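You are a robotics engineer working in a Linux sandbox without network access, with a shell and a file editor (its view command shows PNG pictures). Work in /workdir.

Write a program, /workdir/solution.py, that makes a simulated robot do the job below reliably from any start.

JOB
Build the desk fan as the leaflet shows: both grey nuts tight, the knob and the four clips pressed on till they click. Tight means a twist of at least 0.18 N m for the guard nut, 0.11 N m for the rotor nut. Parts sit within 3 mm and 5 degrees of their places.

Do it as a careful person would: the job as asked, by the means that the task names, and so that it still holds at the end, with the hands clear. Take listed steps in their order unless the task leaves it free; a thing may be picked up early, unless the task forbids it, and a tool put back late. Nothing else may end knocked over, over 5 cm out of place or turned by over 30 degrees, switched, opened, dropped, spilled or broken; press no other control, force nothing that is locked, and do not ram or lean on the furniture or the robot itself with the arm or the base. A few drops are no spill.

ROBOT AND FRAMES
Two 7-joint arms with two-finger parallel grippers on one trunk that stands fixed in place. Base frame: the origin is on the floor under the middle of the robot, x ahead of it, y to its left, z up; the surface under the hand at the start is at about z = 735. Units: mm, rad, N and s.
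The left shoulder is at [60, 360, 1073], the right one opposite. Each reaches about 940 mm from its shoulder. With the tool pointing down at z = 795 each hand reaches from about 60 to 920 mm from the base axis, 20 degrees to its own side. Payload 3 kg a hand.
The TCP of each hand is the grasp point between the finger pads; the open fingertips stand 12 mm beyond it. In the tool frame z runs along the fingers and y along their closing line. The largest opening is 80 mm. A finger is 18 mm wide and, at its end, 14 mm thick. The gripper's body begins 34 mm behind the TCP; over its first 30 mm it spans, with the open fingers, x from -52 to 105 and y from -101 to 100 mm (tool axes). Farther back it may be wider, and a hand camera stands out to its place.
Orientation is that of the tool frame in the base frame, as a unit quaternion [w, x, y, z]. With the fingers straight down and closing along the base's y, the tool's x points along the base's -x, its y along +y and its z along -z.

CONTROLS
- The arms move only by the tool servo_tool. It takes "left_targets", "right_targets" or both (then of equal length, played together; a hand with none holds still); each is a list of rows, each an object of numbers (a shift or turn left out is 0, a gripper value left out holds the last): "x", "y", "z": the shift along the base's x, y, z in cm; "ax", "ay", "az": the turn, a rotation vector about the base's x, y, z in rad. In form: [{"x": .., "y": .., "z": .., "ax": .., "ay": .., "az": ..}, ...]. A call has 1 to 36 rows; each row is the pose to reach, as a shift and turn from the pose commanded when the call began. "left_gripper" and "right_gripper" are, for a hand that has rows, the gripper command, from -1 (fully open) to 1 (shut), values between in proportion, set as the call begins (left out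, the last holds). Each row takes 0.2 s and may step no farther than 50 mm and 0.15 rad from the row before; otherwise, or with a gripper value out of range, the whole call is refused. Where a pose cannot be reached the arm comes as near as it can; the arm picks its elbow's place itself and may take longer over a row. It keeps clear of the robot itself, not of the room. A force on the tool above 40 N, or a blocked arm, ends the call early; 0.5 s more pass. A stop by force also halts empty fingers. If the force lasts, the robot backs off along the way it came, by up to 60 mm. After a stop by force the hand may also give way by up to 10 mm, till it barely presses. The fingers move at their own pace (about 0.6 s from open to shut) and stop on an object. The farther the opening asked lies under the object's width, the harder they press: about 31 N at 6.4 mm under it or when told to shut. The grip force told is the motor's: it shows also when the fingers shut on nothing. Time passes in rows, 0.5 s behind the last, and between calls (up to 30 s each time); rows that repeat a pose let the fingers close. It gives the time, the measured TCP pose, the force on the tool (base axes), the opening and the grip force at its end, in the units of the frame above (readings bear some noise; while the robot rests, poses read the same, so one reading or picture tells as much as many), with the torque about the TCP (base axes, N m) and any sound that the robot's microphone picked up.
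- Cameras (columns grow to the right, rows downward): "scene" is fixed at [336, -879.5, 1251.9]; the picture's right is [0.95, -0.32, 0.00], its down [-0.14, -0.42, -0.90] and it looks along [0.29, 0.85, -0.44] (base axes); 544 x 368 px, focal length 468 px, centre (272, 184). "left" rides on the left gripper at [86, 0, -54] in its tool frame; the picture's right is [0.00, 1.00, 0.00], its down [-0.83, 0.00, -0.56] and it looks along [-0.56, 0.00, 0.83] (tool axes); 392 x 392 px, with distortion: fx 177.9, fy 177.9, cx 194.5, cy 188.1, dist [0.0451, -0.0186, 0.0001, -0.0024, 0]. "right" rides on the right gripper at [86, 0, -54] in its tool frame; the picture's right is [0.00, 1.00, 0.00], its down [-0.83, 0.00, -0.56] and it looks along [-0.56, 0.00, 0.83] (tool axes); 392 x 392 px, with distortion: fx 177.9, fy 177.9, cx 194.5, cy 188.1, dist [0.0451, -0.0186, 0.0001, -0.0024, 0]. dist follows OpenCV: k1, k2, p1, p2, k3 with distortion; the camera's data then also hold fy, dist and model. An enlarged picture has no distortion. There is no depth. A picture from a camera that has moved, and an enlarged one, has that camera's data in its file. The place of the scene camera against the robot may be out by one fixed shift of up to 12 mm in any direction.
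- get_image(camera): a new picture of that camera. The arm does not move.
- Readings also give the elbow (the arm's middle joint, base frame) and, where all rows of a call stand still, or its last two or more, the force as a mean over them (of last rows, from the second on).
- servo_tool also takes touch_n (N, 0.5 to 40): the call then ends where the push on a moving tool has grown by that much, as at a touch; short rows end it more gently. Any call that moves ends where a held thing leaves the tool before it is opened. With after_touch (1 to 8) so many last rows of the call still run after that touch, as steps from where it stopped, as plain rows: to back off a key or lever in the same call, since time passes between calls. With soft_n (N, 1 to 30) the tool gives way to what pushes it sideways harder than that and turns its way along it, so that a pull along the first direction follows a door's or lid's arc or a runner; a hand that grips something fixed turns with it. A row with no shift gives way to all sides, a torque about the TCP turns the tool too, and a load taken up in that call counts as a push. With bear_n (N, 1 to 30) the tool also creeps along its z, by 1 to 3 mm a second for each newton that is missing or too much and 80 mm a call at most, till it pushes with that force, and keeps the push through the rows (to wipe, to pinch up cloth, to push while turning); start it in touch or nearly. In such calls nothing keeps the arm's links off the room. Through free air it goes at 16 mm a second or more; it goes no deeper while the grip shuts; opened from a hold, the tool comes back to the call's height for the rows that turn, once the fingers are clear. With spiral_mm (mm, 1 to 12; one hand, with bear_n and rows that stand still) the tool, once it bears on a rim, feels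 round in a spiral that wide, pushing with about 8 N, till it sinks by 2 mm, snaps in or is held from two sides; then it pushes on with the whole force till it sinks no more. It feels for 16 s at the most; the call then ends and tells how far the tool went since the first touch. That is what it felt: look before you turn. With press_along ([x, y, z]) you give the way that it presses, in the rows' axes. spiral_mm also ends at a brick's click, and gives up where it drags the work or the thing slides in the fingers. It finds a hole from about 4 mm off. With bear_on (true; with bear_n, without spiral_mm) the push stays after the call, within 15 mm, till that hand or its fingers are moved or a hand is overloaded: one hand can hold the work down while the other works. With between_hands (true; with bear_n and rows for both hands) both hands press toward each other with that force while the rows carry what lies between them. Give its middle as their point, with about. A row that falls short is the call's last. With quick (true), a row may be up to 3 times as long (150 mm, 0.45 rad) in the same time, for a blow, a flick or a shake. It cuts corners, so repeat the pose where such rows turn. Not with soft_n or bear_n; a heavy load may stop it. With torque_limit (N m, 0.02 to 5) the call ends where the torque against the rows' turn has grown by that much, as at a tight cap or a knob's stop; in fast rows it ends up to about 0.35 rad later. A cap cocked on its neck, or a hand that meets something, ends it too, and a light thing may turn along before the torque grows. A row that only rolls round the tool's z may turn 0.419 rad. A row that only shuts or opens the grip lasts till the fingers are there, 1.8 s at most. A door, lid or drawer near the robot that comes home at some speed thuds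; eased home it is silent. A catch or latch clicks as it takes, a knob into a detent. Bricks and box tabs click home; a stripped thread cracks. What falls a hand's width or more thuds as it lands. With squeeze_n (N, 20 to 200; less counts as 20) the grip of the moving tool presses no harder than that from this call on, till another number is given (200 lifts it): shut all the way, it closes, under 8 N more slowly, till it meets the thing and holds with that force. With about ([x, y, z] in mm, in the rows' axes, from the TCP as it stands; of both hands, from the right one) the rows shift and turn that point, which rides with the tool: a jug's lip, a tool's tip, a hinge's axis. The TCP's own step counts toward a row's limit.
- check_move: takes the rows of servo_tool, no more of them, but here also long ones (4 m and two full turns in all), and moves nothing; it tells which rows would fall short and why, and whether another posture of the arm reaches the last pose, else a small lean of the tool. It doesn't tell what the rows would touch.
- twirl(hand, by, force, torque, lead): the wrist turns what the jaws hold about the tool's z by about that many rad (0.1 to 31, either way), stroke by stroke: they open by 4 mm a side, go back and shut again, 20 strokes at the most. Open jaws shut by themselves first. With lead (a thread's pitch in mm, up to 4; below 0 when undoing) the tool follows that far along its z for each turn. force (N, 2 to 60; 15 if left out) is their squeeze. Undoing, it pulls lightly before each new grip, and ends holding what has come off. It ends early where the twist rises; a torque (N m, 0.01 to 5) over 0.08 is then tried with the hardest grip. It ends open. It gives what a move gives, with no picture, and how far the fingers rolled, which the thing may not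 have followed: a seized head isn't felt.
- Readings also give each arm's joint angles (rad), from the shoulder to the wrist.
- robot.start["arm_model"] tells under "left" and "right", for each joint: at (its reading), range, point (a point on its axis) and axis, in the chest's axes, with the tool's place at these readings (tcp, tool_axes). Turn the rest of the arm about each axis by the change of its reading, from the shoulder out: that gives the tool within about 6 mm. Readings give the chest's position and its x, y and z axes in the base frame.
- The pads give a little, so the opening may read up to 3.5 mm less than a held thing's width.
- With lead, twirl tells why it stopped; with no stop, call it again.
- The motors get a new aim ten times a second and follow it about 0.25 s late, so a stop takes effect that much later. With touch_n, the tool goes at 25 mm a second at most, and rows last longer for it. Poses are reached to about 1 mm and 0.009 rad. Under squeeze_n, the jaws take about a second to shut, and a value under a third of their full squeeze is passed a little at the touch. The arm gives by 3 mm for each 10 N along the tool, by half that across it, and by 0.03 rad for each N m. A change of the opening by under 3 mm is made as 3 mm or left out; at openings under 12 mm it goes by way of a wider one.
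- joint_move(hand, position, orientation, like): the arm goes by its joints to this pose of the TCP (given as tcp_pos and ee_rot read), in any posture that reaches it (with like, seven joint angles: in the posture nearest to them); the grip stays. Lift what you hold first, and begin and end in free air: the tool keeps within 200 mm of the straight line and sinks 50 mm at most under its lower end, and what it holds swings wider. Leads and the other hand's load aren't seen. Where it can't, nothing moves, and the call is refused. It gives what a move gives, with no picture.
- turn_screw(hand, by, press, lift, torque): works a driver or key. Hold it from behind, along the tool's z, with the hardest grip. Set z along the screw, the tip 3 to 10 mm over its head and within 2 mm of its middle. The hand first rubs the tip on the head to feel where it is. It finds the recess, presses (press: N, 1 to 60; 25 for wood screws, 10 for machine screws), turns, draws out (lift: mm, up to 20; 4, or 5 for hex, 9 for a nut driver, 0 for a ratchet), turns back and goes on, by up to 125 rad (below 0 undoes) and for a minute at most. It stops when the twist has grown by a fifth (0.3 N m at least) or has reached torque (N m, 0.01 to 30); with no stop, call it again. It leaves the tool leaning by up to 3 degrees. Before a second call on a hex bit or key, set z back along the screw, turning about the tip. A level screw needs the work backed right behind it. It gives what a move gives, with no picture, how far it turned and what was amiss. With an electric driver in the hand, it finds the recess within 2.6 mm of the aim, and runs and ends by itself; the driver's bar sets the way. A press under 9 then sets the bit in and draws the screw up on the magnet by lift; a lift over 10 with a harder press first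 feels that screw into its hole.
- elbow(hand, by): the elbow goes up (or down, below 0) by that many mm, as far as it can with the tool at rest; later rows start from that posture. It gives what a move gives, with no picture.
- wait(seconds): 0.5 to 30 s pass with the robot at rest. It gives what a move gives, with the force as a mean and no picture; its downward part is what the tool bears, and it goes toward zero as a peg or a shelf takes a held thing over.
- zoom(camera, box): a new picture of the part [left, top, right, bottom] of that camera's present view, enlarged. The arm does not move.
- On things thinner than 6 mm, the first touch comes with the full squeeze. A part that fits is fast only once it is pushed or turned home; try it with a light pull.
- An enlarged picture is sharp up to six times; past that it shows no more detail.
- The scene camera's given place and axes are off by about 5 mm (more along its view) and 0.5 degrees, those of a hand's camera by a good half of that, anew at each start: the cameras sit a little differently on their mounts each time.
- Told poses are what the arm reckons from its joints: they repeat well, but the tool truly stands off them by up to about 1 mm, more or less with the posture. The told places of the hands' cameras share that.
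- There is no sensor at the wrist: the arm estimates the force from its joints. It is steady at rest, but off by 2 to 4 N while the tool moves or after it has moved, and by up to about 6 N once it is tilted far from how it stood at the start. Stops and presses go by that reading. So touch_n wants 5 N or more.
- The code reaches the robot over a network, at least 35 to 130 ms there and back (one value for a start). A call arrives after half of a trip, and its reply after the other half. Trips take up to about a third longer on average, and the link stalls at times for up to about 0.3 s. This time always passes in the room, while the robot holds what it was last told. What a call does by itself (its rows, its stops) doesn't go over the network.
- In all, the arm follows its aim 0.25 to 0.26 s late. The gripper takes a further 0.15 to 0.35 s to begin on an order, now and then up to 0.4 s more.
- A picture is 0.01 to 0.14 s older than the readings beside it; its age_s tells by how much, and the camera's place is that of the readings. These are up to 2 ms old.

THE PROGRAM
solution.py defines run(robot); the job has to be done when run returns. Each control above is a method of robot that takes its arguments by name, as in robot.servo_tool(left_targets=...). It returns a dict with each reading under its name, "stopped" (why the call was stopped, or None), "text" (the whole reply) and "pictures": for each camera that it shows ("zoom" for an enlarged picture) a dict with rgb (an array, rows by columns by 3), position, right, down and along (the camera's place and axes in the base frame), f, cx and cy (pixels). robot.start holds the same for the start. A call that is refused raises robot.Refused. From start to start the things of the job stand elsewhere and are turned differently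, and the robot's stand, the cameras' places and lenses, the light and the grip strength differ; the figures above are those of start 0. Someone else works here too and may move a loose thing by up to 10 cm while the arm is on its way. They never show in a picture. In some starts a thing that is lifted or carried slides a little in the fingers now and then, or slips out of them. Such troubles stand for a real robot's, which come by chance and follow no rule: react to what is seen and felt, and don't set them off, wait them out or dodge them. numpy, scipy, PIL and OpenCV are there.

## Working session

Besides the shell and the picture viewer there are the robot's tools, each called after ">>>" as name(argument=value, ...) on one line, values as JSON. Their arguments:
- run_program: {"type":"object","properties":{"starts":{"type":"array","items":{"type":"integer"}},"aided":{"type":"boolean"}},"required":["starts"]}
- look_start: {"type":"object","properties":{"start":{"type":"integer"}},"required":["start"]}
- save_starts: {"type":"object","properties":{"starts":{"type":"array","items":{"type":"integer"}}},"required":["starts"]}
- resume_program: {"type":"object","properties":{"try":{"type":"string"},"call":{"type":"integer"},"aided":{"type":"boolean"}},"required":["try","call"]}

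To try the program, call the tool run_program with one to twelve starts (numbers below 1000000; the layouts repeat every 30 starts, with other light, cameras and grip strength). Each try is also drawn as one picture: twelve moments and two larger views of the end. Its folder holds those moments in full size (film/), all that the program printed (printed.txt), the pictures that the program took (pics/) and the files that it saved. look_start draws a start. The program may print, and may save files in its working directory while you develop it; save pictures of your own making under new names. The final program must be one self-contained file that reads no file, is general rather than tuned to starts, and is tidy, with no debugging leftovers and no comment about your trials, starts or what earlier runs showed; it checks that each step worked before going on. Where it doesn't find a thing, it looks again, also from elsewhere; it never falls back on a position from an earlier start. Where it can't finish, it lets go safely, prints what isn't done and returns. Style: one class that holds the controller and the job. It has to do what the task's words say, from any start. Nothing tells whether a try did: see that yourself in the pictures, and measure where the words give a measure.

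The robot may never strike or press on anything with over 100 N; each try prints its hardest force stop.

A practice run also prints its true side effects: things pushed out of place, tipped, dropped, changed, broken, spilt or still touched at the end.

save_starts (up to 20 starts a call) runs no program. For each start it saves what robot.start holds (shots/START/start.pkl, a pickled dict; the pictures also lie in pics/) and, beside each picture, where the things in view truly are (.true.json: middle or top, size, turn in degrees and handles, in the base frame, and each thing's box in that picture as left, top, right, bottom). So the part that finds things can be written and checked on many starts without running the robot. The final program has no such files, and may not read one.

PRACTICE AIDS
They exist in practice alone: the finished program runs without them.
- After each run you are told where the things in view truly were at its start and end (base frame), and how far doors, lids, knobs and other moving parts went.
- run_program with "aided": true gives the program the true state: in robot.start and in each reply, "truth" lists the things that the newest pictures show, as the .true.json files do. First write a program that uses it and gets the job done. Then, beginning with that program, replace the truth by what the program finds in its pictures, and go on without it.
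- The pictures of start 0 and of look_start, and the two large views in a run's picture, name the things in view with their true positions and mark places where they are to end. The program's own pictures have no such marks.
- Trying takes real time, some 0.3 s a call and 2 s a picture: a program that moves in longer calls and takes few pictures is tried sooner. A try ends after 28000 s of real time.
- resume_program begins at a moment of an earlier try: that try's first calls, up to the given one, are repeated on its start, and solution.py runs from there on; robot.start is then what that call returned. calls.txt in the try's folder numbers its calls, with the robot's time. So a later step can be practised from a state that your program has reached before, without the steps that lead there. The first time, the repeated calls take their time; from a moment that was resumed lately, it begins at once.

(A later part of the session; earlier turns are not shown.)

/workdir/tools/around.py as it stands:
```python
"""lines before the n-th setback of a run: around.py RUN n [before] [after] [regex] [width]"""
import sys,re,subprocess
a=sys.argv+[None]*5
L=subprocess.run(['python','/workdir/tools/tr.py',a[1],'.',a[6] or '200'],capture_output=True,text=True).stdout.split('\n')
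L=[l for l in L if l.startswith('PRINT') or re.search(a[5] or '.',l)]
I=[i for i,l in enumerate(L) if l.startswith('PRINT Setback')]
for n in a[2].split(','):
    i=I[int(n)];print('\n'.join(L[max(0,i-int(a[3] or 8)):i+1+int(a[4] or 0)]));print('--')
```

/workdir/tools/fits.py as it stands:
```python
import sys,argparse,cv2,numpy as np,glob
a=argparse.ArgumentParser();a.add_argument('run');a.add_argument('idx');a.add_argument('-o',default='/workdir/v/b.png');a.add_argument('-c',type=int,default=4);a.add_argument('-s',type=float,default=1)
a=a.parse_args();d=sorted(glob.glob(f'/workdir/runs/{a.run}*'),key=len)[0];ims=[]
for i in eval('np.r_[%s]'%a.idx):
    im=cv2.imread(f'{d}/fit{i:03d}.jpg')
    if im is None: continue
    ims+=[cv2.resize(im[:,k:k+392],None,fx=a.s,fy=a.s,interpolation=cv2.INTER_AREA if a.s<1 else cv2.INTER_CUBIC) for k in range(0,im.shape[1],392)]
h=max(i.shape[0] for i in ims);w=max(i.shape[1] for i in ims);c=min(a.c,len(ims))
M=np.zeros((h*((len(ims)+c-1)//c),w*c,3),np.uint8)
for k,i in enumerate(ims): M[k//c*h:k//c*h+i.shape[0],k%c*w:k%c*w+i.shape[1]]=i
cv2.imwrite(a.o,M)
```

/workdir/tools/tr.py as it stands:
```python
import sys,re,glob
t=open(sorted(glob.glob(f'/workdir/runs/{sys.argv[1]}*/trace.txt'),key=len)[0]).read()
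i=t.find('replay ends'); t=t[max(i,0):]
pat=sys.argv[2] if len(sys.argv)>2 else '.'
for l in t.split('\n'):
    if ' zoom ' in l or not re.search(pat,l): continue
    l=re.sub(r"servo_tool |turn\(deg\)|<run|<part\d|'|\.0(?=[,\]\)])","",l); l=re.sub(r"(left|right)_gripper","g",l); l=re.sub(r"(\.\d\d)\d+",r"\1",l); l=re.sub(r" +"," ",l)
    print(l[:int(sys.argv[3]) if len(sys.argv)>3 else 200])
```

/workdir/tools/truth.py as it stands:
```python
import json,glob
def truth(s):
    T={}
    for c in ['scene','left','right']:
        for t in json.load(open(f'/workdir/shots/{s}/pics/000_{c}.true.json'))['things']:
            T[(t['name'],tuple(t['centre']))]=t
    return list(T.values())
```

```bash
cd /workdir && grep -n "PRINT" runs/055_start1019/trace.txt; awk '/STEP fit rotor 0/{f=1} f' runs/055_start1019/trace.txt | grep -v "^c[0-9]* zoom" | cut -c1-230 | head -90
```

```text
135:PRINT Setback at 144 s: the bowl slipped out of the fingers.
187:PRINT Setback at 201 s: the bowl slipped out of the fingers.
493:PRINT Setback at 507 s: the rotor slipped out of the fingers.
517:PRINT Setback at 532 s: the rotor is out of reach.
541:PRINT Setback at 561 s: the rotor is out of reach.
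565:PRINT Setback at 591 s: the rotor is out of reach.
589:PRINT Setback at 620 s: the rotor is out of reach.
615:PRINT Setback at 653 s: the rotor is out of reach.
620:PRINT Not fitted: rotor, rotor nut, dome, clip, clip, clip, clip.
==== STEP fit rotor 0 t 485.2
c309 t=489.8 servo_tool r n=18  travel<park<travel | [500.0, -590.8, 1039.3] F [1.3, 1.0, -0.1] M [-0.07, 0.14, -0.03] w 35.1 0.0  | 
c310 t=494.5 servo_tool l n=19 {'left_gripper': -0.42500000000000004, 'squeeze_n': 200} travel<find<grip | [751.8, 175.5, 811.2] F [-0.9, 0.0, -1.7] M [0.1, -0.18, -0.04] w 57.4 0.0  | 
  fit084 measure<find  at [780.21 229.74 735.02] moved [ 0.21 -0.26  0.02] turn(deg) [0. 0. 0.] support 0.94
c312 t=496.4 servo_tool l n=6  travel<find<grip | [780.1, 230.1, 794.7] F [1.4, -1.3, -0.6] M [0.18, 0.04, -0.05] w 57.4 0.1  | 
  fit085 measure<find  at [780.46 230.08 735.57] moved [0.24 0.35 0.57] turn(deg) [-0. -0.  0.] support 0.83
  fit086 measure<find  at [780.25 229.75 735.19] moved [0.04 0.01 0.19] turn(deg) [-0.  0.  0.] support 0.86
c314 t=498.9 servo_tool l n=9 {'touch_n': 12} grip<take<put_on | [780.4, 229.8, 762.1] F [1.5, -1.0, -0.7] M [0.17, 0.09, -0.03] w 57.4 0.2  | 
c315 t=501.0 servo_tool l n=6 {'left_gripper': 1.0} grip<take<put_on | [780.5, 229.8, 762.2] F [1.1, -0.1, -2.0] M [0.0, 0.03, -0.07] w 38.1 28.7  | 
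  fit087 see_held<see_held rotor at [780.29 229.46 734.94] moved [ 0.13 -0.    0.  ] turn(deg) [-0.3  -0.22 -0.  ] support 0.84
  HELD rotor [-0.11  0.12 27.1 ] model [-0.16  0.   27.1 ] tilt 0.4
c317 t=502.3 servo_tool l n=3  lift<grip<take | [780.2, 229.4, 787.4] F [0.6, -0.2, -3.3] M [0.12, 0.0, -0.01] w 38.1 28.8  | 
    TRUE fan rotor [778 226 771] yaw -70 tilt 0 rel [-3.96 -0.41 16.42]
  fit088 see_held<see_held rotor at [780.01 229.31 760.04] moved [0.07 0.04 0.  ] turn(deg) [-0.33 -0.12 -0.  ] support 0.85
  HELD rotor [-0.1   0.04 27.1 ] model [-0.16  0.   27.1 ] tilt 0.4
c319 t=505.3 servo_tool l n=12  bring_near<put_on<fit | [638.0, 139.3, 934.8] F [0.6, -0.5, -1.3] M [0.19, -0.09, 0.0] w 38.1 28.7  | 
    TRUE fan rotor [636 136 919] yaw -70 tilt 0 rel [-3.81 -0.22 15.81]
  fit089 see_held<see_held rotor at [637.57 138.91 907.71] moved [0.1  0.01 0.  ] turn(deg) [-0.27 -0.33 -0.  ] support 0.92
  HELD rotor [-0.11  0.08 27.1 ] model [-0.16  0.   27.1 ] tilt 0.4
c321 t=507.3 servo_tool l n=13  travel<measure_fan<measure_post | [501.8, 25.3, 966.0] F [0.0, 0.8, -1.1] M [0.01, -0.16, -0.11] w 0.0 22.9 | STOP stopped in row 6 (left hand): the held thing left the tool; the commanded pose is n
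PRINT Setback at 507 s: the rotor slipped out of the fingers.
c322 t=509.0 servo_tool l n=4 {'left_gripper': 0.6, 'squeeze_n': 200} let_go<<module><_run_code | [501.9, 25.4, 965.8] F [0.7, 0.7, -1.0] M [0.02, -0.06, -0.03] w 16.1 0.2  | 
c323 t=510.0 servo_tool l n=2  lift<let_go<<module> | [502.0, 25.7, 975.3] F [0.6, 2.0, -2.4] M [-0.13, 0.07, -0.01] w 16.1 0.1  | 
c324 t=515.0 servo_tool l n=18 {'left_gripper': -1.0, 'squeeze_n': 200} travel<survey_views<survey | [399.8, 199.7, 1059.8] F [1.2, -0.7, -1.3] M [0.05, 0.07, 0.12] w 80.0 0.1  | 
    TRUE fan rotor [548  16 746] yaw -153 tilt 180
c327 t=517.3 servo_tool l n=8 {'left_gripper': -1.0, 'squeeze_n': 200} travel<survey_views<survey | [580.4, 200.0, 1060.1] F [0.0, 1.1, -0.8] M [-0.07, 0.09, -0.13] w 80.0 0.0  | 
c330 t=519.6 servo_tool l n=8 {'left_gripper': -1.0, 'squeeze_n': 200} travel<survey_views<survey | [760.2, 199.9, 1060.3] F [0.2, -0.2, -0.5] M [0.16, 0.03, -0.1] w 80.0 0.0  | 
c333 t=523.1 servo_tool l n=14  travel<park<travel | [499.9, 590.6, 1039.7] F [0.6, -0.3, -0.7] M [0.12, 0.12, -0.1] w 80.0 0.1  | 
c334 t=527.3 servo_tool r n=14 {'right_gripper': -1.0, 'squeeze_n': 200} travel<survey_views<survey | [399.6, -199.8, 1059.9] F [-0.2, -0.5, -0.3] M [0.07, -0.11, 0.07] w 80.0 0.0  | 
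c337 t=529.6 servo_tool r n=8 {'right_gripper': -1.0, 'squeeze_n': 200} travel<survey_views<survey | [580.1, -200.8, 1059.6] F [-0.4, 0.4, -0.6] M [-0.11, -0.11, -0.15] w 80.0 0.1  | 
c340 t=531.9 servo_tool r n=8 {'right_gripper': -1.0, 'squeeze_n': 200} travel<survey_views<survey | [760.3, -199.4, 1060.6] F [0.7, 0.5, 0.0] M [-0.12, -0.1, -0.1] w 80.0 0.0  | 
SURVEY [('stand', 419, 0), ('dome', 570, -197), ('rotor', 550, 20), ('rotor nut', 790, 25), ('clip', 707, -17), ('clip', 792, -182), ('clip', 805, -322), ('clip', 850, -320)]
PRINT Setback at 532 s: the rotor is out of reach.
c343 t=537.4 servo_tool r n=4 {'right_gripper': -1.0, 'squeeze_n': 200} let_go<<module><_run_code | [760.1, -199.4, 1060.5] F [0.5, 0.5, -0.1] M [-0.13, -0.1, -0.11] w 80.0 0.2  | 
c344 t=538.4 servo_tool r n=2  lift<let_go<<module> | [760.1, -199.4, 1060.5] F [0.6, 0.5, -0.1] M [-0.13, -0.11, -0.11] w 80.0 0.1  | 
c345 t=541.9 servo_tool r n=14  travel<park<travel | [500.2, -590.3, 1039.9] F [1.5, 0.1, 1.4] M [-0.06, 0.14, 0.08] w 80.0 0.1  | 
c346 t=545.3 servo_tool l n=14 {'left_gripper': -1.0, 'squeeze_n': 200} travel<survey_views<survey | [399.7, 200.4, 1060.7] F [0.0, 0.4, 0.4] M [-0.09, -0.01, -0.08] w 80.0 0.2  | 
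c349 t=547.6 servo_tool l n=8 {'left_gripper': -1.0, 'squeeze_n': 200} travel<survey_views<survey | [580.2, 200.5, 1059.1] F [0.6, 0.8, -2.0] M [0.05, 0.04, -0.03] w 80.0 0.1  | 
c352 t=549.9 servo_tool l n=8 {'left_gripper': -1.0, 'squeeze_n': 200} travel<survey_views<survey | [759.8, 199.8, 1060.8] F [-1.3, 1.0, -2.0] M [0.01, -0.19, 0.0] w 80.0 0.1  | 
c355 t=553.4 servo_tool l n=14  travel<park<travel | [500.2, 590.4, 1039.4] F [-0.1, 0.1, -0.3] M [0.04, -0.13, -0.12] w 80.0 0.1  | 
c356 t=556.8 servo_tool r n=14 {'right_gripper': -1.0, 'squeeze_n': 200} travel<survey_views<survey | [399.6, -200.3, 1060.0] F [0.5, -1.3, 0.8] M [0.11, 0.08, 0.02] w 80.0 0.1  | 
c359 t=559.1 servo_tool r n=8 {'right_gripper': -1.0, 'squeeze_n': 200} travel<survey_views<survey | [580.3, -199.9, 1059.9] F [1.5, -0.8, -1.1] M [0.12, 0.12, -0.01] w 80.0 0.0  | 
c362 t=561.4 servo_tool r n=8 {'right_gripper': -1.0, 'squeeze_n': 200} travel<survey_views<survey | [760.3, -200.4, 1060.0] F [0.9, 1.2, -1.2] M [-0.12, 0.04, 0.11] w 80.0 0.1  | 
SURVEY [('stand', 419, 0), ('dome', 570, -197), ('rotor', 550, 20), ('rotor nut', 790, 25), ('clip', 707, -17), ('clip', 792, -182), ('clip', 805, -322), ('clip', 850, -320)]
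PRINT Setback at 561 s: the rotor is out of reach.
c365 t=566.6 servo_tool r n=4 {'right_gripper': -1.0, 'squeeze_n': 200} let_go<<module><_run_code | [760.1, -200.4, 1059.9] F [1.0, 1.2, -1.2] M [-0.1, 0.04, 0.12] w 80.0 0.1  | 
c366 t=567.6 servo_tool r n=2  lift<let_go<<module> | [760.1, -200.4, 1059.9] F [0.9, 1.2, -1.3] M [-0.1, 0.04, 0.13] w 80.0 0.1  | 
c367 t=571.1 servo_tool r n=14  travel<park<travel | [499.9, -589.6, 1040.0] F [0.4, 1.5, 0.0] M [-0.2, 0.07, 0.0] w 80.0 0.0  | 
c368 t=574.5 servo_tool l n=14 {'left_gripper': -1.0, 'squeeze_n': 200} travel<survey_views<survey | [399.6, 200.3, 1060.4] F [1.1, 0.5, 0.0] M [0.0, 0.06, 0.03] w 80.0 0.0  | 
c371 t=576.8 servo_tool l n=8 {'left_gripper': -1.0, 'squeeze_n': 200} travel<survey_views<survey | [581.1, 200.1, 1059.5] F [-0.6, -1.0, 0.0] M [0.16, -0.08, 0.04] w 80.0 0.1  | 
c374 t=579.1 servo_tool l n=8 {'left_gripper': -1.0, 'squeeze_n': 200} travel<survey_views<survey | [759.6, 200.0, 1060.2] F [0.7, -0.9, -1.0] M [0.13, 0.01, -0.09] w 80.0 0.0  | 
c377 t=582.7 servo_tool l n=14  travel<park<travel | [499.5, 590.7, 1039.9] F [-1.0, -0.2, -0.2] M [0.09, -0.11, -0.14] w 80.0 0.1  | 
c378 t=586.0 servo_tool r n=14 {'right_gripper': -1.0, 'squeeze_n': 200} travel<survey_views<survey | [400.1, -200.0, 1060.6] F [2.3, 0.5, 0.1] M [-0.15, 0.27, 0.12] w 80.0 0.1  | 
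c381 t=588.4 servo_tool r n=8 {'right_gripper': -1.0, 'squeeze_n': 200} travel<survey_views<survey | [580.1, -200.6, 1059.5] F [1.2, 0.3, -0.9] M [-0.08, 0.15, 0.09] w 80.0 0.1  | 
c384 t=590.7 servo_tool r n=8 {'right_gripper': -1.0, 'squeeze_n': 200} travel<survey_views<survey | [759.9, -199.7, 1060.6] F [0.8, -0.2, 1.3] M [0.03, 0.09, 0.05] w 80.0 0.1  | 
SURVEY [('stand', 419, 0), ('dome', 570, -197), ('rotor', 550, 20), ('rotor nut', 790, 25), ('clip', 792, -182), ('clip', 707, -17), ('clip', 805, -322), ('clip', 850, -320)]
PRINT Setback at 591 s: the rotor is out of reach.
c387 t=596.2 servo_tool r n=4 {'right_gripper': -1.0, 'squeeze_n': 200} let_go<<module><_run_code | [759.7, -199.6, 1060.6] F [0.7, -0.3, 1.2] M [0.02, 0.06, 0.06] w 80.0 0.0  | 
c388 t=597.2 servo_tool r n=2  lift<let_go<<module> | [759.7, -199.6, 1060.6] F [0.7, -0.3, 1.3] M [0.03, 0.06, 0.05] w 80.0 0.0  | 
c389 t=600.7 servo_tool r n=14  travel<park<travel | [500.3, -590.2, 1040.0] F [1.7, 0.5, -0.5] M [-0.04, 0.26, 0.1] w 80.0 0.1  | 
c390 t=604.1 servo_tool l n=14 {'left_gripper': -1.0, 'squeeze_n': 200} travel<survey_views<survey | [399.5, 199.7, 1060.2] F [-0.5, 0.0, 0.2] M [0.01, -0.12, -0.1] w 80.0 0.1  | 
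c393 t=606.4 servo_tool l n=8 {'left_gripper': -1.0, 'squeeze_n': 200} travel<survey_views<survey | [580.8, 200.8, 1059.1] F [0.6, 0.1, -0.6] M [0.02, -0.01, 0.0] w 80.0 0.1  | 
c396 t=608.7 servo_tool l n=8 {'left_gripper': -1.0, 'squeeze_n': 200} travel<survey_views<survey | [759.5, 199.7, 1060.7] F [1.2, -0.5, -2.3] M [0.12, 0.09, -0.02] w 80.0 0.1  | 
c399 t=612.4 servo_tool l n=14  travel<park<travel | [499.8, 590.1, 1039.9] F [0.8, -0.3, -1.3] M [0.17, -0.02, -0.04] w 80.0 0.0  | 
c400 t=615.8 servo_tool r n=14 {'right_gripper': -1.0, 'squeeze_n': 200} travel<survey_views<survey | [399.8, -200.0, 1059.9] F [0.6, 0.3, -0.3] M [-0.04, -0.02, 0.0] w 80.0 0.1  | 
c403 t=618.1 servo_tool r n=8 {'right_gripper': -1.0, 'squeeze_n': 200} travel<survey_views<survey | [580.3, -200.1, 1059.6] F [1.5, -0.9, -0.2] M [0.12, 0.19, -0.12] w 80.0 0.0  | 
c406 t=620.4 servo_tool r n=8 {'right_gripper': -1.0, 'squeeze_n': 200} travel<survey_views<survey | [760.5, -200.3, 1060.1] F [-0.2, 0.2, -0.8] M [0.08, 0.05, -0.07] w 80.0 0.0  | 
SURVEY [('stand', 419, 0), ('dome', 570, -197), ('rotor', 550, 20), ('rotor nut', 790, 25), ('clip', 707, -17), ('clip', 792, -182), ('clip', 805, -322), ('clip', 850, -320)]
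PRINT Setback at 620 s: the rotor is out of reach.
c409 t=625.6 servo_tool r n=4 {'right_gripper': -1.0, 'squeeze_n': 200} let_go<<module><_run_code | [760.3, -200.2, 1060.2] F [-0.2, 0.0, -1.0] M [0.08, 0.05, -0.07] w 80.0 0.1  | 
c410 t=626.6 servo_tool r n=2  lift<let_go<<module> | [760.3, -200.2, 1060.2] F [-0.2, 0.1, -1.0] M [0.07, 0.05, -0.08] w 80.0 0.1  | 
c411 t=630.2 servo_tool r n=14  travel<park<travel | [499.6, -589.9, 1040.0] F [2.2, 0.1, 0.0] M [-0.11, 0.36, 0.07] w 80.0 0.1  | 
c412 t=633.5 servo_tool l n=14 {'left_gripper': -1.0, 'squeeze_n': 200} travel<survey_views<survey | [400.2, 199.6, 1060.5] F [-0.8, 0.0, -0.9] M [0.03, -0.05, -0.09] w 80.0 0.2  | 
c415 t=635.0 elbow l n=0 {'by': 200} raise_elbow<travel<survey_views | [400.2, 199.8, 1060.2] F [-0.6, 0.0, -1.8] M [0.12, -0.15, -0.12] w 80.0 0.0  | left hand out of reach, approached as far as the arm can: row 1
c416 t=637.2 servo_tool l n=8 {'left_gripper': -1.0, 'squeeze_n': 200} travel<survey_views<survey | [580.4, 200.4, 1059.8] F [0.6, -0.3, -2.3] M [0.17, 0.07, 0.0] w 80.0 0.1  | 
c419 t=639.5 servo_tool l n=8 {'left_gripper': -1.0, 'squeeze_n': 200} travel<survey_views<survey | [759.9, 199.3, 1060.0] F [0.8, 0.7, -2.3] M [-0.01, -0.06, -0.06] w 80.0 0.0  | 
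c422 t=643.2 servo_tool l n=14  travel<park<travel | [499.3, 590.5, 1040.1] F [2.1, 1.2, -1.0] M [-0.05, 0.14, -0.16] w 80.0 0.2  | 
c423 t=646.5 servo_tool r n=14 {'right_gripper': -1.0, 'squeeze_n': 200} travel<survey_views<survey | [399.4, -199.8, 1059.9] F [0.8, -0.1, -0.9] M [0.01, 0.02, 0.03] w 80.0 0.0  | 
c426 t=648.2 elbow r n=0 {'by': 200} raise_elbow<travel<survey_views | [400.2, -199.9, 1059.8] F [0.2, -0.6, -0.6] M [0.13, 0.04, 0.06] w 80.0 0.0  | right hand out of reach, approached as far as the arm can: row 1
c427 t=650.4 servo_tool r n=8 {'right_gripper': -1.0, 'squeeze_n': 200} travel<survey_views<survey | [579.9, -200.0, 1059.9] F [1.2, -0.9, 0.6] M [0.07, 0.18, -0.09] w 80.0 0.0  | 
c430 t=652.7 servo_tool r n=8 {'right_gripper': -1.0, 'squeeze_n': 200} travel<survey_views<survey | [760.3, -200.1, 1060.4] F [0.4, 1.2, -1.3] M [-0.23, 0.21, 0.04] w 80.0 0.1  | 
SURVEY [('stand', 419, 0), ('dome', 570, -197), ('rotor', 550, 20), ('rotor nut', 790, 25), ('clip', 707, -17), ('clip', 792, -182), ('clip', 805, -322), ('clip', 850, -320)]
PRINT Setback at 653 s: the rotor is out of reach.
c433 t=658.0 servo_tool r n=4 {'right_gripper': -1.0, 'squeeze_n': 200} let_go<<module><_run_code | [760.0, -200.1, 1060.2] F [0.3, 1.1, -1.4] M [-0.22, 0.19, 0.04] w 80.0 0.1  | 
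c434 t=658.9 servo_tool r n=2  lift<let_go<<module> | [760.0, -200.1, 1060.2] F [0.3, 1.1, -1.4] M [-0.21, 0.19, 0.04] w 80.0 0.1  | 
c435 t=660.1 servo_tool l n=3  travel<park<<module> | [500.5, 589.7, 1040.2] F [0.2, 0.0, 0.0] M [0.07, 0.0, -0.07] w 80.0 0.1  | 
c436 t=663.5 servo_tool r n=14  travel<park<<module> | [499.6, -590.2, 1040.1] F [1.5, 0.1, -0.3] M [-0.02, 0.37, -0.01] w 80.0 0.0  | 
PRINT Not fitted: rotor, rotor nut, dome, clip, clip, clip, clip.
cpu 52.6 calls 436 t 663.5
```

```bash
cd /workdir && python tools/around.py 055_start1051 2 14 50 'fit[0-9]|TRUE|STEP|SURVEY|STOP|HEIGHT|heard' 210
```

```text
 HEIGHT clip 1.19
c609 t=912.4 l n=11 {touch_n: 7} press<fit<<module> | [427.6, 165, 931.1] F [-0.9, 1.3, -0.6] M [-0.13, -0.07, 0.16] w 0.0 21.9 | STOP stopped in row 9 (left hand): touch | 
c610 t=914.1 l n=6 {bear_n: 20, press_along: [0, 0, -1]} press<fit<<module> | [430.4, 164.8, 929.3] F [-0.9, 2.7, 20.3] M [-0.04, -0.01, 0.04] w 0.0 22.2 | heard: snap
 fit169 height_on_fan<height_on_fan clip at [428.44 164.29 899.08] moved [ 0.7 -0.62 1.08] [ 0. -0. 0.] support 0.97
 HEIGHT clip 0.08
==== STEP fit clip 2 t 915.1
 fit170 measure<measure_small at [796.87 -72.48 735. ] moved [-0.13 0.02 0. ] [ 0. -0. 0.] support 0.98
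 fit171 measure<find at [796.97 -72.59 735.39] moved [ 0.11 -0.11 0.39] [-0. -0. 0.] support 0.99
 fit172 measure<find at [796.89 -72.55 735.17] moved [ 0.02 -0.07 0.17] [ 0. -0. 0.] support 0.98
 fit173 see_held<see_held clip at [797.03 -72.81 735.4 ] moved [ 0.46 -0.09 -0. ] [ 0.03 -0.79 0. ] support 0.99
 TRUE guard clip [797 -73 769] yaw -111 tilt 0 rel [-1.11 0.48 8.56]
 TRUE guard clip [420 25 908] yaw -161 tilt 0
 fit174 see_held<see_held clip at [797.18 -72.51 760.61] moved [ 0.33 -0.04 -0. ] [ 0.23 0.22 -0. ] support 0.99
c624 t=937.6 r n=9 travel<set_down<shift_aside | [710.1, -132.9, 779.8] F [-0.1, -1.1, -1.2] M [0.27, 0.06, 0.09] w 0.0 21.9 | STOP stopped in row 4 (right hand): the held thing left the tool; the commanded pos
PRINT Setback at 938 s: the clip slipped out of the fingers.
 TRUE guard clip [488 0 744] yaw -179 tilt 0
 TRUE guard clip [723 -76 744] yaw -94 tilt 180
SURVEY [(stand, 354, 99), (clip, 722, -75), (clip, 487, 0)]
 fit175 measure<measure_small at [734.29 -68.41 734.8 ] moved [-0.21 -0.41 -0.2 ] [-0. -0. 0.] support 0.55
 fit176 measure<measure_small at [734.29 -68.41 734.8 ] moved [-0.21 -0.41 -0.2 ] [-0. -0. 0.] support 0.55
 fit177 measure<measure_small at [723.24 -76.24 738.74] moved [ 0.74 -0.24 3.74] [-0. -0. -0.] support 0.83
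 fit178 measure<measure_small at [732.29 -68.54 735.09] moved [-0.21 0.46 0.09] [-0. 0. -1.04] support 0.52
 fit179 measure<measure_small at [723.24 -75.13 735.02] moved [ 0.74 -0.13 0.02] [-0. 0. -0.18] support 0.48
 fit180 measure<measure_small at [723.26 -76.24 737.81] moved [ 0.76 -0.24 2.81] [-0. -0. -0.] support 0.95
 fit181 measure<measure_small at [723.26 -76.24 737.81] moved [ 0.76 -0.24 2.81] [-0. -0. -0.] support 0.95
 fit182 measure<measure_small at [488.25 0.17 734.76] moved [-0.25 0.17 -0.24] [-0. -0. 0.] support 0.98
 fit183 measure<find at [488.29 -0.31 734.54] moved [ 0.04 -0.48 -0.46] [-0. -0. 0.] support 0.98
 fit184 measure<find at [488.27 -0.13 735.05] moved [ 0.02 -0.3 0.05] [ 0. -0. 0.] support 0.94
 fit185 see_held<see_held clip at [487.56 0.25 735.29] moved [-0.11 0.76 -0. ] [0.73 0.3 0. ] support 0.94
 TRUE guard clip [487 1 769] yaw -179 tilt 0 rel [-0.34 -0.48 9.26]
 fit186 see_held<see_held clip at [487.87 0.55 759.96] moved [ 0. 0.68 -0. ] [ 0.56 -0.16 -0. ] support 0.99
 TRUE guard clip [621 200 744] yaw -156 tilt 0
 fit187 measure<measure_small at [621.08 200.3 735.37] moved [0.08 0.3 0.37] [-0. -0. 0.] support 0.99
 fit188 measure<find at [621. 200.65 735.93] moved [-0.08 0.35 0.93] [-0. 0. 0.] support 0.99
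 fit189 measure<find at [620.93 200.53 735.99] moved [-0.15 0.23 0.99] [0. 0. 0.] support 0.98
 fit190 see_held<see_held clip at [621.11 200.85 735.32] moved [ 0.01 0.19 -0. ] [ 0.42 0.9 -0. ] support 0.97
 TRUE guard clip [621 201 769] yaw -156 tilt 0 rel [-0.28 0.67 7.5 ]
 fit191 see_held<see_held clip at [621.34 200.71 760.5 ] moved [0.17 0.12 0. ] [ 0.21 0.7 -0. ] support 0.97
 TRUE guard clip [539 170 928] yaw -156 tilt 0 rel [-0.18 0.65 7.1 ]
 TRUE guard clip [428 165 908] yaw 167 tilt 0
 fit192 see_held<see_held clip at [539.22 170.15 919.17] moved [0.18 0.11 0. ] [ 0.21 0.64 -0. ] support 0.97
 TRUE guard clip [346 110 978] yaw 167 tilt 0 rel [0.26 0.17 7.4 ]
 TRUE guard clip [420 25 908] yaw -161 tilt 0
 fit193 measure_post<put_on clip at [287.72 172.69 899. ] moved [-0.14 -0.35 0. ] [0. 0. 0.] support 0.33
PRINT Setback at 1024 s: the peg isnt where it was.
 TRUE guard clip [620 200 744] yaw 125 tilt 0
 TRUE guard clip [723 -76 744] yaw -94 tilt 180
SURVEY [(stand, 354, 99), (clip, 620, 200), (clip, 722, -75)]
 fit194 measure<measure_small at [620.91 199.59 735.51] moved [-0.09 0.59 0.51] [-0. -0. -0.] support 0.99
 fit195 measure<find at [620.63 199.67 735.55] moved [-0.29 0.08 0.55] [ 0. 0. -0.] support 0.98
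 fit196 measure<find at [620.92 199.5 735.23] moved [ 0. -0.09 0.23] [ 0. 0. -0.] support 0.98
 fit197 see_held<see_held clip at [621.78 200.17 735.44] moved [-0.1 0.09 -0. ] [ 0.34 0.84 -0. ] support 0.99
 TRUE guard clip [620 200 769] yaw 124 tilt 0 rel [ 0.57 -0.46 7.6 ]
 fit198 see_held<see_held clip at [621.05 200.08 759.72] moved [-0.04 0.18 -0. ] [ 0.67 0.71 -0. ] support 0.97
 TRUE guard clip [539 170 927] yaw 124 tilt 0 rel [0.57 0.53 7.8 ]
 fit199 see_held<see_held clip at [539.25 169.49 918.61] moved [-0.07 0.23 -0. ] [ 0.91 0.9 -0. ] support 0.95
 TRUE guard clip [346 109 978] yaw 121 tilt 0 rel [ 0.12 -0.14 7.4 ]
 fit200 measure_post<put_on clip at [288.11 172.41 899. ] moved [-0.25 -0.12 0. ] [-0. 0. -0.] support 0.34
PRINT Setback at 1080 s: the peg isnt where it was.
c717 t=1088.2 l n=13 {touch_n: 7} set_down<let_go<<module> | [620.1, 200, 752.1] F [0.5, 0.3, 0.8] M [-0.01, 0.21, 0.17] w 15.1 28.1 | STOP stopped in row 13 (left hand): touch | 
 TRUE guard clip [620 200 744] yaw 147 tilt 0
 TRUE guard clip [428 165 908] yaw 167 tilt 0
SURVEY [(stand, 354, 99), (clip, 617, 200), (clip, 722, -75)]
 fit201 measure<measure_small at [620.08 199.66 735.43] moved [ 0.58 -0.34 0.43] [-0. 0. -0.] support 0.98
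 fit202 measure<find at [620.42 199.73 736.14] moved [0.34 0.07 1.14] [ 0. -0. 0.] support 1.00
--
```

View /workdir/runs/055_start1051/film.png

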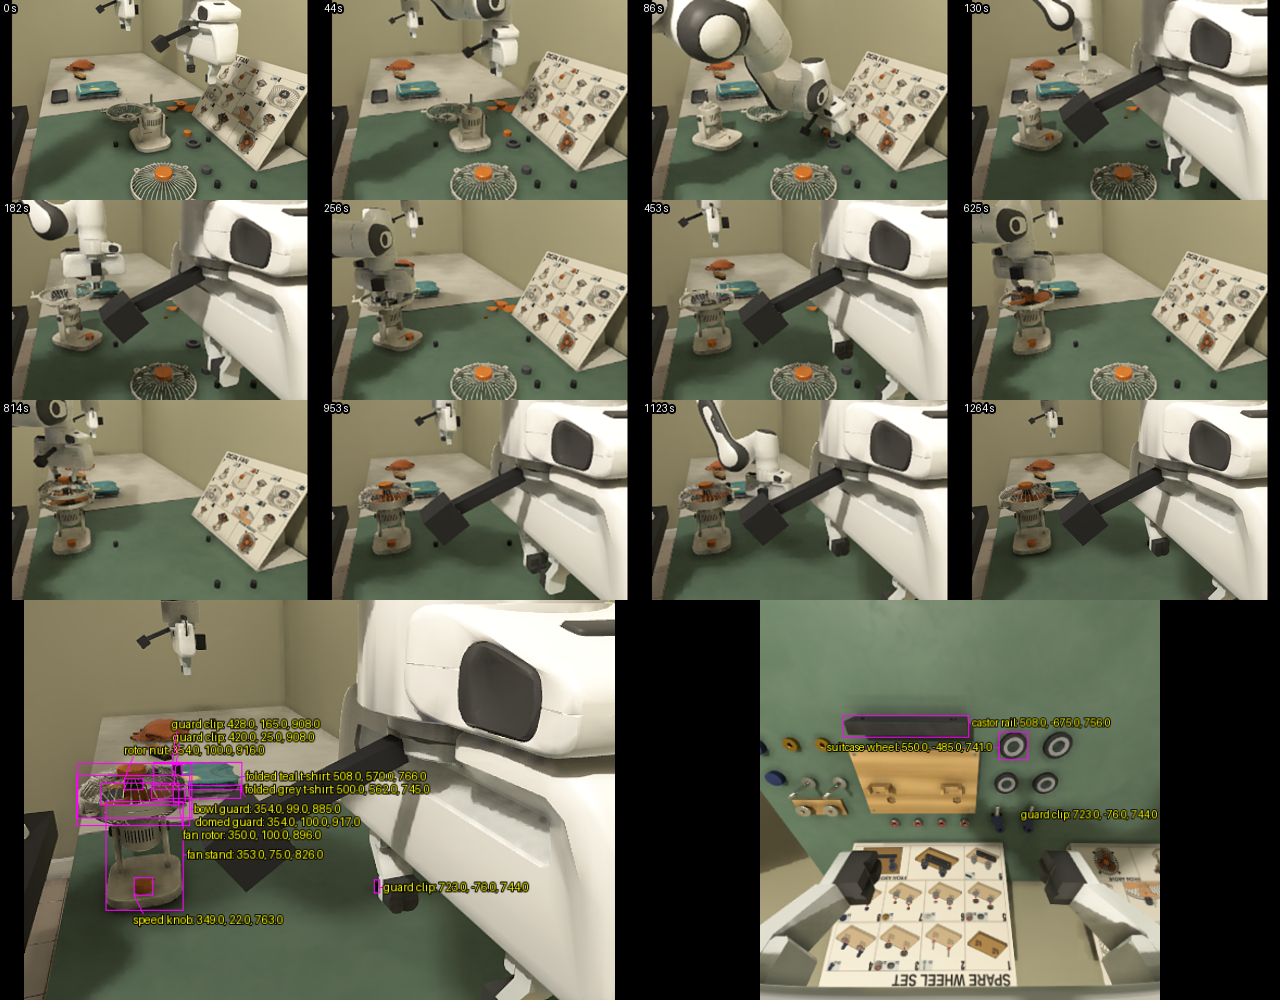

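```bash
cd /workdir && python tools/tr.py 055_start1051 '.' 220 | awk '/STEP fit dome/{f=1} /STEP fit clip 1/{f=0} f' | grep -v "survey_views\|travel<park" | cut -c1-210
```

```text
==== STEP fit dome 0 t 719.5
c444 t=723.1 r n=15 travel<measure_fan<measure_pegs | [439.8, 99.4, 981.6] F [-0.5, 0.5, -0.2] M [0.05, -0.06, 0.15] w 45.0 0.0 | 
 fit130 measure_fan<measure_pegs at [354.09 99.75 735. ] moved [ 0.24 -0.08 -0. ] [-0. 0. 0.] support 0.90
c447 t=725.2 r n=7 travel<measure_pegs<fit | [395.2, 99.9, 1065.9] F [0.6, 0.6, -0.8] M [0, 0.06, 0.02] w 45.0 0.0 | 
 fit131 measure_pegs<fit at [353.18 99.16 859.56] moved [ 0.09 0.41 -0.44] [0. 0. 0.21] support 0.88
c453 t=729.6 r n=15 {g: -0.67, squeeze_n: 200} travel<find<grip | [642.3, -200.1, 930.7] F [-0.3, 0.1, -0.9] M [0, -0.2, 0.05] w 67.0 0.1 | 
 fit132 measure<measure_guard at [ 568.31 -241.74 734.93] moved [-0.19 -0.24 -0.07] [-0. 0. 0.58] support 0.86
c458 t=732.6 r n=9 travel<find<grip | [568.4, -241.8, 820.6] F [0.8, 0.9, -1.8] M [-0.01, 0.1, 0.1] w 67.0 0.0 | 
 fit133 measure<find at [ 568.56 -241.61 735.03] moved [0.25 0.14 0.03] [ 0. -0. 0.02] support 0.82
 fit134 measure<find at [ 568.36 -241.73 735.2 ] moved [0.05 0.02 0.2 ] [ 0. -0. 0.01] support 0.85
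c464 t=735.6 r n=10 {touch_n: 12} grip<take<put_on | [568.2, -241.5, 784.9] F [-0.6, 0.1, -0.3] M [0.2, 0.02, 0.07] w 67.0 0.0 | 
c465 t=737.9 r n=6 {g: 1.0} grip<take<put_on | [568.1, -241.5, 784.9] F [-0.9, -0.2, -0.8] M [0.2, 0, 0.05] w 44.6 28.1 | 
c466 t=739.1 r n=3 lift<grip<take | [568.1, -241.4, 810.1] F [-0.8, 0.5, -2] M [0.07, -0.09, 0.01] w 44.6 28.0 | 
 TRUE domed guard [ 569 -241 783] yaw -105 tilt 0 rel [-0.9 -0.2 27.1]
 fit135 see_held<see_held dome at [ 568.37 -241.2 760.3 ] moved [ 0.46 -0.02 -0.15] [ 0.16 -1.03 0.09] support 0.58
 HELD dome [-0.26 -0.25 50.05] model [ 0.13 0. 49.9 ] tilt 1.0
c471 t=742.3 r n=10 bring_near<put_on<fit | [512.2, -153, 935.2] F [1, -0.3, -1.8] M [0.19, 0.13, 0.01] w 44.6 28.1 | 
 TRUE domed guard [ 513 -153 909] yaw -105 tilt 0 rel [-0.61 -0.49 26.2 ]
 fit136 see_held<see_held dome at [ 512.77 -152.41 884.84] moved [ 0.14 0.24 -0.31] [-0.43 1.21 -0.11] support 0.59
 HELD dome [-0.5 -0.11 50.36] model [-0.26 -0.25 50.05] tilt 1.3
c476 t=746.3 r n=13 travel<offer<put_on | [353.9, 99.3, 992.8] F [-0.3, 0.3, -0.9] M [0.16, -0.06, 0.19] w 44.3 26.2 | 
 TRUE domed guard [354 100 962] yaw -87 tilt 0 rel [-0.32 0.41 30.8 ]
 fit137 see_held<see_held dome at [353.91 100.45 942.38] moved [-0.54 0.31 -0.15] [ 0.07 -0.12 0.33] support 0.28
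 HELD dome [-0.3 0.49 50.51] model [-0.5 -0.11 50.36] tilt 0.1
PRINT Setback at 746 s: the dome sits badly in the fingers.
c481 t=748.4 r n=4 lift<let_go<<module> | [353.7, 99.5, 1023.2] F [0, 1, -2.6] M [0.08, -0.01, 0.01] w 44.3 26.2 | 
c482 t=752.2 r n=15 travel<set_down<let_go | [476.8, -135.8, 816.3] F [0.4, 0, -0.6] M [0.1, 0.18, 0.13] w 44.3 26.2 | 
c483 t=755.2 r n=12 {touch_n: 7} set_down<let_go<<module> | [477.5, -136.2, 789.3] F [0.4, -0.1, -0.6] M [0.13, 0.09, -0.01] w 44.3 26.0 | STOP stopped in row 12 (right hand): touch | 
c484 t=756.9 r n=4 {g: -0.67, squeeze_n: 200} release<set_down<let_go | [477.5, -136.1, 789.3] F [0.4, 0.1, -1] M [0.19, 0.17, -0.01] w 67.0 0.1 | 
c485 t=758.1 r n=3 lift<release<set_down | [477.4, -136.1, 838.9] F [0.9, 0.1, -1.3] M [0.09, 0.16, -0.03] w 67.0 0.1 | 
 TRUE domed guard [ 478 -136 758] yaw -84 tilt 0
SURVEY [(stand, 354, 99), (dome, 477, -135), (clip, 795, -72), (clip, 487, 0), (clip, 787, -322), (clip, 697, -290)]
c506 t=788.1 r n=16 travel<measure_fan<measure_pegs | [439.8, 99.2, 980.6] F [1, -0.6, -1.3] M [0.17, 0.16, 0.05] w 79.9 0.1 | 
 fit138 measure_fan<measure_pegs at [354.24 99.64 735. ] moved [ 0.16 -0.11 -0. ] [0. 0. 0.] support 0.89
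c509 t=790.2 r n=7 travel<measure_pegs<fit | [395.4, 99, 1066.5] F [-0.2, 0.7, -0.2] M [0.14, -0.13, 0.04] w 79.9 0.0 | 
 fit139 measure_pegs<fit at [353.14 99.31 859.69] moved [-0.1 -0.34 -0.31] [0. 0. 0.01] support 0.88
c515 t=793.8 r n=11 {g: -0.67, squeeze_n: 200} travel<find<grip | [532, -68.3, 930.8] F [0.6, -0.7, -0.2] M [0.26, 0.21, 0.1] w 67.0 0.0 | 
 fit140 measure<measure_guard at [ 477.58 -136.39 735.36] moved [ 0.08 -0.39 0.36] [-0. 0. 0.48] support 0.93
c520 t=796.8 r n=9 travel<find<grip | [477.5, -136.3, 819.9] F [0.2, 0.2, -1.1] M [0.15, 0.08, 0.11] w 67.0 0.1 | 
 fit141 measure<find at [ 477.79 -135.68 734.94] moved [ 0.22 0.71 -0.06] [ 0. -0. -0.02] support 0.83
 fit142 measure<find at [ 477.54 -136.32 735.44] moved [-0.03 0.08 0.44] [0. 0. 0.02] support 0.78
c526 t=799.6 r n=9 {touch_n: 12} grip<take<put_on | [477.8, -136.3, 785.3] F [-0.4, -0.1, 0.1] M [0.1, 0.14, 0.24] w 67.0 0.0 | 
c527 t=801.9 r n=6 {g: 1.0} grip<take<put_on | [477.8, -136.4, 785.2] F [0.1, -0.3, 0.3] M [0.14, 0.15, 0.22] w 44.6 27.9 | 
c528 t=803.1 r n=3 lift<grip<take | [477.2, -135.7, 810.3] F [0.9, 0.1, -1.4] M [0.08, 0.11, 0.07] w 44.6 27.8 | 
 TRUE domed guard [ 478 -135 784] yaw -84 tilt 0 rel [-1. -0.28 26.3 ]
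 fit143 see_held<see_held dome at [ 477.97 -135.09 760.3 ] moved [0.61 0.28 0.22] [ 0.15 -0.72 -0.03] support 0.57
 HELD dome [-0.34 -0.3 50.08] model [ 0.26 0. 50.3 ] tilt 0.7
c533 t=805.7 r n=7 bring_near<put_on<fit | [477.1, -136.3, 934.3] F [0.9, -0.5, -2.4] M [0.13, 0.06, 0.1] w 44.6 28.0 | 
 TRUE domed guard [ 478 -136 908] yaw -84 tilt 0 rel [-0.8 -0.63 26.3 ]
 fit144 see_held<see_held dome at [ 477.35 -135.92 884.44] moved [-0.02 0.3 0.08] [ 0.74 -0.08 -0.05] support 0.62
 HELD dome [-0.56 -0.09 50. ] model [-0.34 -0.3 50.08] tilt 0.7
c538 t=809.4 r n=12 travel<offer<put_on | [354.6, 100.2, 993.8] F [0.6, -0.3, -0.9] M [0.06, 0.04, 0.1] w 44.6 27.8 | 
 TRUE domed guard [355 100 967] yaw -93 tilt 1 rel [-0.54 -0.33 26.8 ]
 fit145 see_held<see_held dome at [355.01 100.01 943.56] moved [ 0.24 0.07 -0.26] [ 0.26 -0.93 -0.15] support 0.54
 HELD dome [-0.79 -0.2 50.25] model [-0.56 -0.09 50. ] tilt 1.0
c543 t=812.1 r n=6 {touch_n: 8} offer<put_on<fit | [355.6, 99.8, 974] F [1.6, 0.4, -0.7] M [0.06, 0.21, 0.22] w 44.6 27.6 | 
 TRUE domed guard [355 100 947] yaw -93 tilt 2 rel [-0.51 0.29 27. ]
 fit146 see_held<see_held dome at [355.67 100.44 923.14] moved [ 0.7 0.65 -0.57] [-0.62 0.52 0.26] support 0.49
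 HELD dome [-1.76 -0.18 50.79] model [-0.79 -0.2 50.25] tilt 0.8
c549 t=814.2 r n=4 {touch_n: 8} lower_onto<lower_onto<offer | [354.2, 98.7, 963.3] F [0.2, 0.1, -1.4] M [0.14, 0.04, 0.26] w 44.6 28.3 | 
c550 t=815.2 r n=2 lower_onto<lower_onto<offer | [354.1, 98.7, 963.5] F [0.1, 0, -1] M [0.16, 0.02, 0.26] w 44.6 28.0 | 
c551 t=819.1 r n=17 {touch_n: 7} lower_onto<lower_onto<offer | [354.2, 99.3, 943.9] F [0.1, -0.4, 0.4] M [0.17, -0.14, 0.31] w 44.6 27.5 | 
 LOWERED dome True entry 175.0 [ 0.79 0.6 158.1 ]
c552 t=821.3 r n=4 {g: -0.67, squeeze_n: 200} release<put_on<fit | [354.1, 99.1, 943.9] F [0.2, -1.1, -1.4] M [0.2, 0.02, 0.28] w 66.6 0.0 | 
c553 t=822.4 r n=3 lift<release<put_on | [354.1, 99.4, 991.9] F [0.2, 0, -0.8] M [0.02, 0.12, 0] w 66.6 0.0 | 
 TRUE domed guard [355 99 917] yaw -84 tilt 0
 fit147 height_on_fan<height_on_fan dome at [354.41 99.92 893.13] moved [ 0.16 0.28 -0.37] [ 0.03 0.06 -0.33] support 0.53
 HEIGHT dome -0.86
==== STEP fit clip 0 t 822.4
c559 t=829.5 r n=19 {g: 0.17, squeeze_n: 200} travel<find<grip | [758, -290.4, 810.5] F [-0.1, -0.1, -1] M [0.25, 0.21, 0.09] w 32.8 0.1 | 
 fit148 measure<measure_small at [ 699.88 -291.28 735.22] moved [0.38 0.72 0.22] [0. 0. 0.] support 0.99
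c561 t=831.3 r n=6 travel<find<grip | [700.1, -291.2, 791.2] F [0.6, 0.2, -0.3] M [0.06, 0.11, 0.07] w 32.8 0.0 | 
 fit149 measure<find at [ 699.55 -291.28 735.01] moved [-0.33 -0. 0.01] [-0. 0. 0.] support 0.99
 fit150 measure<find at [ 700.02 -291.26 734.56] moved [ 0.14 0.01 -0.44] [-0. 0. 0.] support 0.99
c563 t=834.0 r n=10 {touch_n: 12} grip<take<put_on | [700.2, -291, 752.3] F [0.5, -0.1, -1] M [0.13, 0.13, 0.05] w 32.8 0.1 | 
c564 t=836.1 r n=6 {g: 1.0} grip<take<put_on | [700.2, -291, 752.4] F [0.5, 0.2, -0.6] M [0.1, 0.12, 0.04] w 15.1 28.2 | 
 fit151 see_held<see_held clip at [ 699.57 -290.87 735.21] moved [-0.46 0.14 0. ] [ 0.13 0.33 -0. ] support 0.97
 HELD clip [ 0.64 0.14 17.3 ] model [ 0.18 0. 17.3 ] tilt 0.4
c566 t=837.3 r n=3 lift<grip<take | [699.8, -290.7, 776.9] F [0.2, 0.2, -0.9] M [0.08, 0.19, -0.16] w 15.1 28.2 | 
 TRUE guard clip [ 699 -291 769] yaw 63 tilt 0 rel [ 0.8 -0.32 7.9 ]
 fit152 see_held<see_held clip at [ 698.97 -290.73 759.67] moved [-0.53 0.12 0. ] [ 0.09 0.51 -0. ] support 0.97
 HELD clip [ 0.71 0.12 17.3 ] model [ 0.18 0. 17.3 ] tilt 0.5
c568 t=841.5 r n=18 bring_near<put_on<fit | [485.2, -49.1, 934.5] F [0.6, 1, -1] M [-0.01, 0.09, 0.01] w 15.1 27.8 | 
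 TRUE guard clip [485 -49 926] yaw 63 tilt 0 rel [0.2 0.1 8.5]
 fit153 see_held<see_held clip at [484.46 -49.29 917.53] moved [-0.7 -0.01 -0.01] [-0. 0.95 -0. ] support 0.98
 HELD clip [ 0.88 -0.01 17.31] model [ 0.18 0. 17.3 ] tilt 0.9
c570 t=846.4 r n=21 travel<measure_post<put_on | [362.6, 89.7, 985] F [0, -1.4, -1.5] M [0.27, -0.13, 0.03] w 15.1 28.2 | 
 TRUE guard clip [363 89 977] yaw -160 tilt 0 rel [0.77 0.13 8. ]
 fit154 measure_post<put_on clip at [419.4 25.17 899. ] moved [-0.23 -0.08 0. ] [ 0. -0. 0.] support 0.51
 fit155 measure_post<put_on clip at [419.38 25.16 899. ] moved [-0.02 -0.01 0. ] [ 0. -0. 0.] support 0.91
c572 t=848.4 r n=7 travel<offer<put_on | [419.1, 25.2, 951.8] F [0.1, 1, -0.4] M [0, 0.12, 0.15] w 15.1 27.9 | 
 TRUE guard clip [420 25 944] yaw -160 tilt 0 rel [ 0.78 -0.51 7.8 ]
 fit156 see_held<see_held clip at [419.6 24.79 934.77] moved [ 0.27 -0.43 -0. ] [-0.42 -0.37 -0. ] support 0.95
 HELD clip [ 0.68 0.09 17.3 ] model [ 0.18 0. 17.3 ] tilt 0.6
c574 t=850.2 r n=6 {touch_n: 8} lower_onto<lower_onto<offer | [419.7, 25.4, 930.1] F [0.5, 1, -0.3] M [-0.01, 0.07, 0.18] w 15.1 27.8 | 
c575 t=851.2 r n=2 lower_onto<lower_onto<offer | [419.7, 25.4, 930.1] F [0.5, 0.7, -0.6] M [-0.02, 0.05, 0.17] w 15.1 28.3 | 
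c576 t=854.3 r n=13 {touch_n: 7} lower_onto<lower_onto<offer | [419.6, 25.8, 917.7] F [-0.4, -0.9, -0.6] M [0.19, 0.03, 0.11] w 14.8 27.7 | STOP stopped in row 13 (right hand): touch | 
 LOWERED clip True entry 175.0 [ 0.38 0.42 165.4 ]
c577 t=856.0 r n=4 {g: 0.17, squeeze_n: 200} release<put_on<fit | [419.6, 25.8, 917.7] F [-0.5, -0.8, -0.9] M [0.17, 0, 0.11] w 32.8 0.1 | 
c578 t=857.1 r n=3 lift<release<put_on | [419.9, 25.2, 967.9] F [0.1, 0.4, -0.6] M [0.07, 0.01, 0.1] w 32.8 0.0 | 
 TRUE guard clip [420 25 909] yaw -160 tilt 0
 fit157 height_on_fan<height_on_fan clip at [419.55 24.88 900.13] moved [ 0.17 -0.27 0.13] [-0. -0. 0.] support 0.97
 HEIGHT clip 1.12
c580 t=859.6 r n=7 {g: 1.0} travel<press<fit | [418.9, 25.8, 951.9] F [0.7, 0.5, 0.8] M [0.18, 0.05, 0.24] w 0.0 22.3 | 
c581 t=862.0 r n=11 {touch_n: 7} press<fit<<module> | [419.6, 25.3, 930.7] F [1.1, -0.1, 0.1] M [0.14, 0.07, 0.15] w 0.0 21.8 | STOP stopped in row 9 (right hand): touch | 
c582 t=863.7 r n=6 {bear_n: 20, press_along: [0, 0, -1]} press<fit<<module> | [420.9, 25.7, 929.3] F [-0.8, -3.2, 20.7] M [-0.03, -0.02, 0.18] w 0.0 21.7 | heard: snap
c583 t=864.7 r n=2 lift<press<fit | [419.9, 25.3, 959.8] F [1.1, 0.7, -1.6] M [0.05, 0.22, 0.05] w 0.0 21.6 | 
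 TRUE guard clip [488 0 744] yaw -179 tilt 0
 TRUE guard clip [797 -72 744] yaw -111 tilt 0
 fit158 height_on_fan<height_on_fan clip at [419.62 25.15 899.54] moved [ 0.24 -0. 0.04] [-0. -0. 0.] support 0.99
 HEIGHT clip 0.54
```

```bash
cd /workdir && cat tools/off.py; python tools/fits.py 055_start1051 145,146,147 -c 4 -s .8
```

```text
"""offline helpers: rebuild calibrated views from a recorded run"""
import sys,pickle,glob,time
sys.path.insert(0,'/workdir/tools')
exec(''.join(open('/workdir/src/'+f+'.py').read() for f in('core','models','survey','plan','job')))
from truth import truth
np.set_printoptions(precision=2,suppress=True,linewidth=200)
N={'fan stand':'stand','bowl guard':'bowl','domed guard':'dome','fan rotor':'rotor','speed knob':'knob','guard nut':'guard nut','shaft spacer':'spacer','rotor nut':'rotor nut','guard clip':'clip'}
def unpack(r):
    r=dict(r);r['pictures']={n:{**p,'rgb':cv2.imdecode(p['rgb'],1)} for n,p in r['pictures'].items()};return r
class Run:
    def __init__(s,run):
        s.dir=sorted(glob.glob(f'/workdir/runs/{run}*'),key=len)[0];s.L=pickle.loads(b''.join(open(f,'rb').read() for f in sorted(glob.glob(s.dir+'/replies.*'))));s.layout=int(s.dir.split('start')[1])%30
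        s.start=unpack(s.L[0][2]);s.b=FanBuilder(s);s.hand={h.name:h for h in s.b.hands}
        for h in s.b.hands:
            s.i=next(i for i,(n,k,r) in enumerate(s.L) if n=='zoom' and k['camera']==h.name)-1
            s.b.calibrate(h)
    def _next(s,**k): s.i+=1;return unpack(s.L[s.i-1][2])
    zoom=servo_tool=_next
    Refused=KeyError
    def view(s,i):
        s.i=i;h=s.hand[s.L[i][1]['camera']];v=s.b.zoom(h,[0]*4);v.hand=h.name;return v
    def surveys(s):
        out=[];last=-99
        for i,(n,k,r) in enumerate(s.L):
            if n=='zoom' and k['box'][1]==0 and k['box'][3]==215:
                if i-last>7: out.append([])
                out[-1].append(i);last=i
        return out
    def survey_views(s,idx):
        vs=[s.view(i) for i in idx]
        for h in s.hand:
            own=[v for v in vs if v.hand==h];m=mat_hue(own)
            for v in own: v.tints=tints(v,m)
        return vs
def picture_of(o): return (255*np.dstack([o[...,BRASS_TINT]+o[...,ORANGE_TINT],.4*mat_cells(o)+o[...,BRASS_TINT]+.3*o[...,ORANGE_TINT],o[...,GREY_TINT]+.3*o[...,SOLID]]).clip(0,1)).astype(np.uint8)[::-1,::-1,::-1]
```

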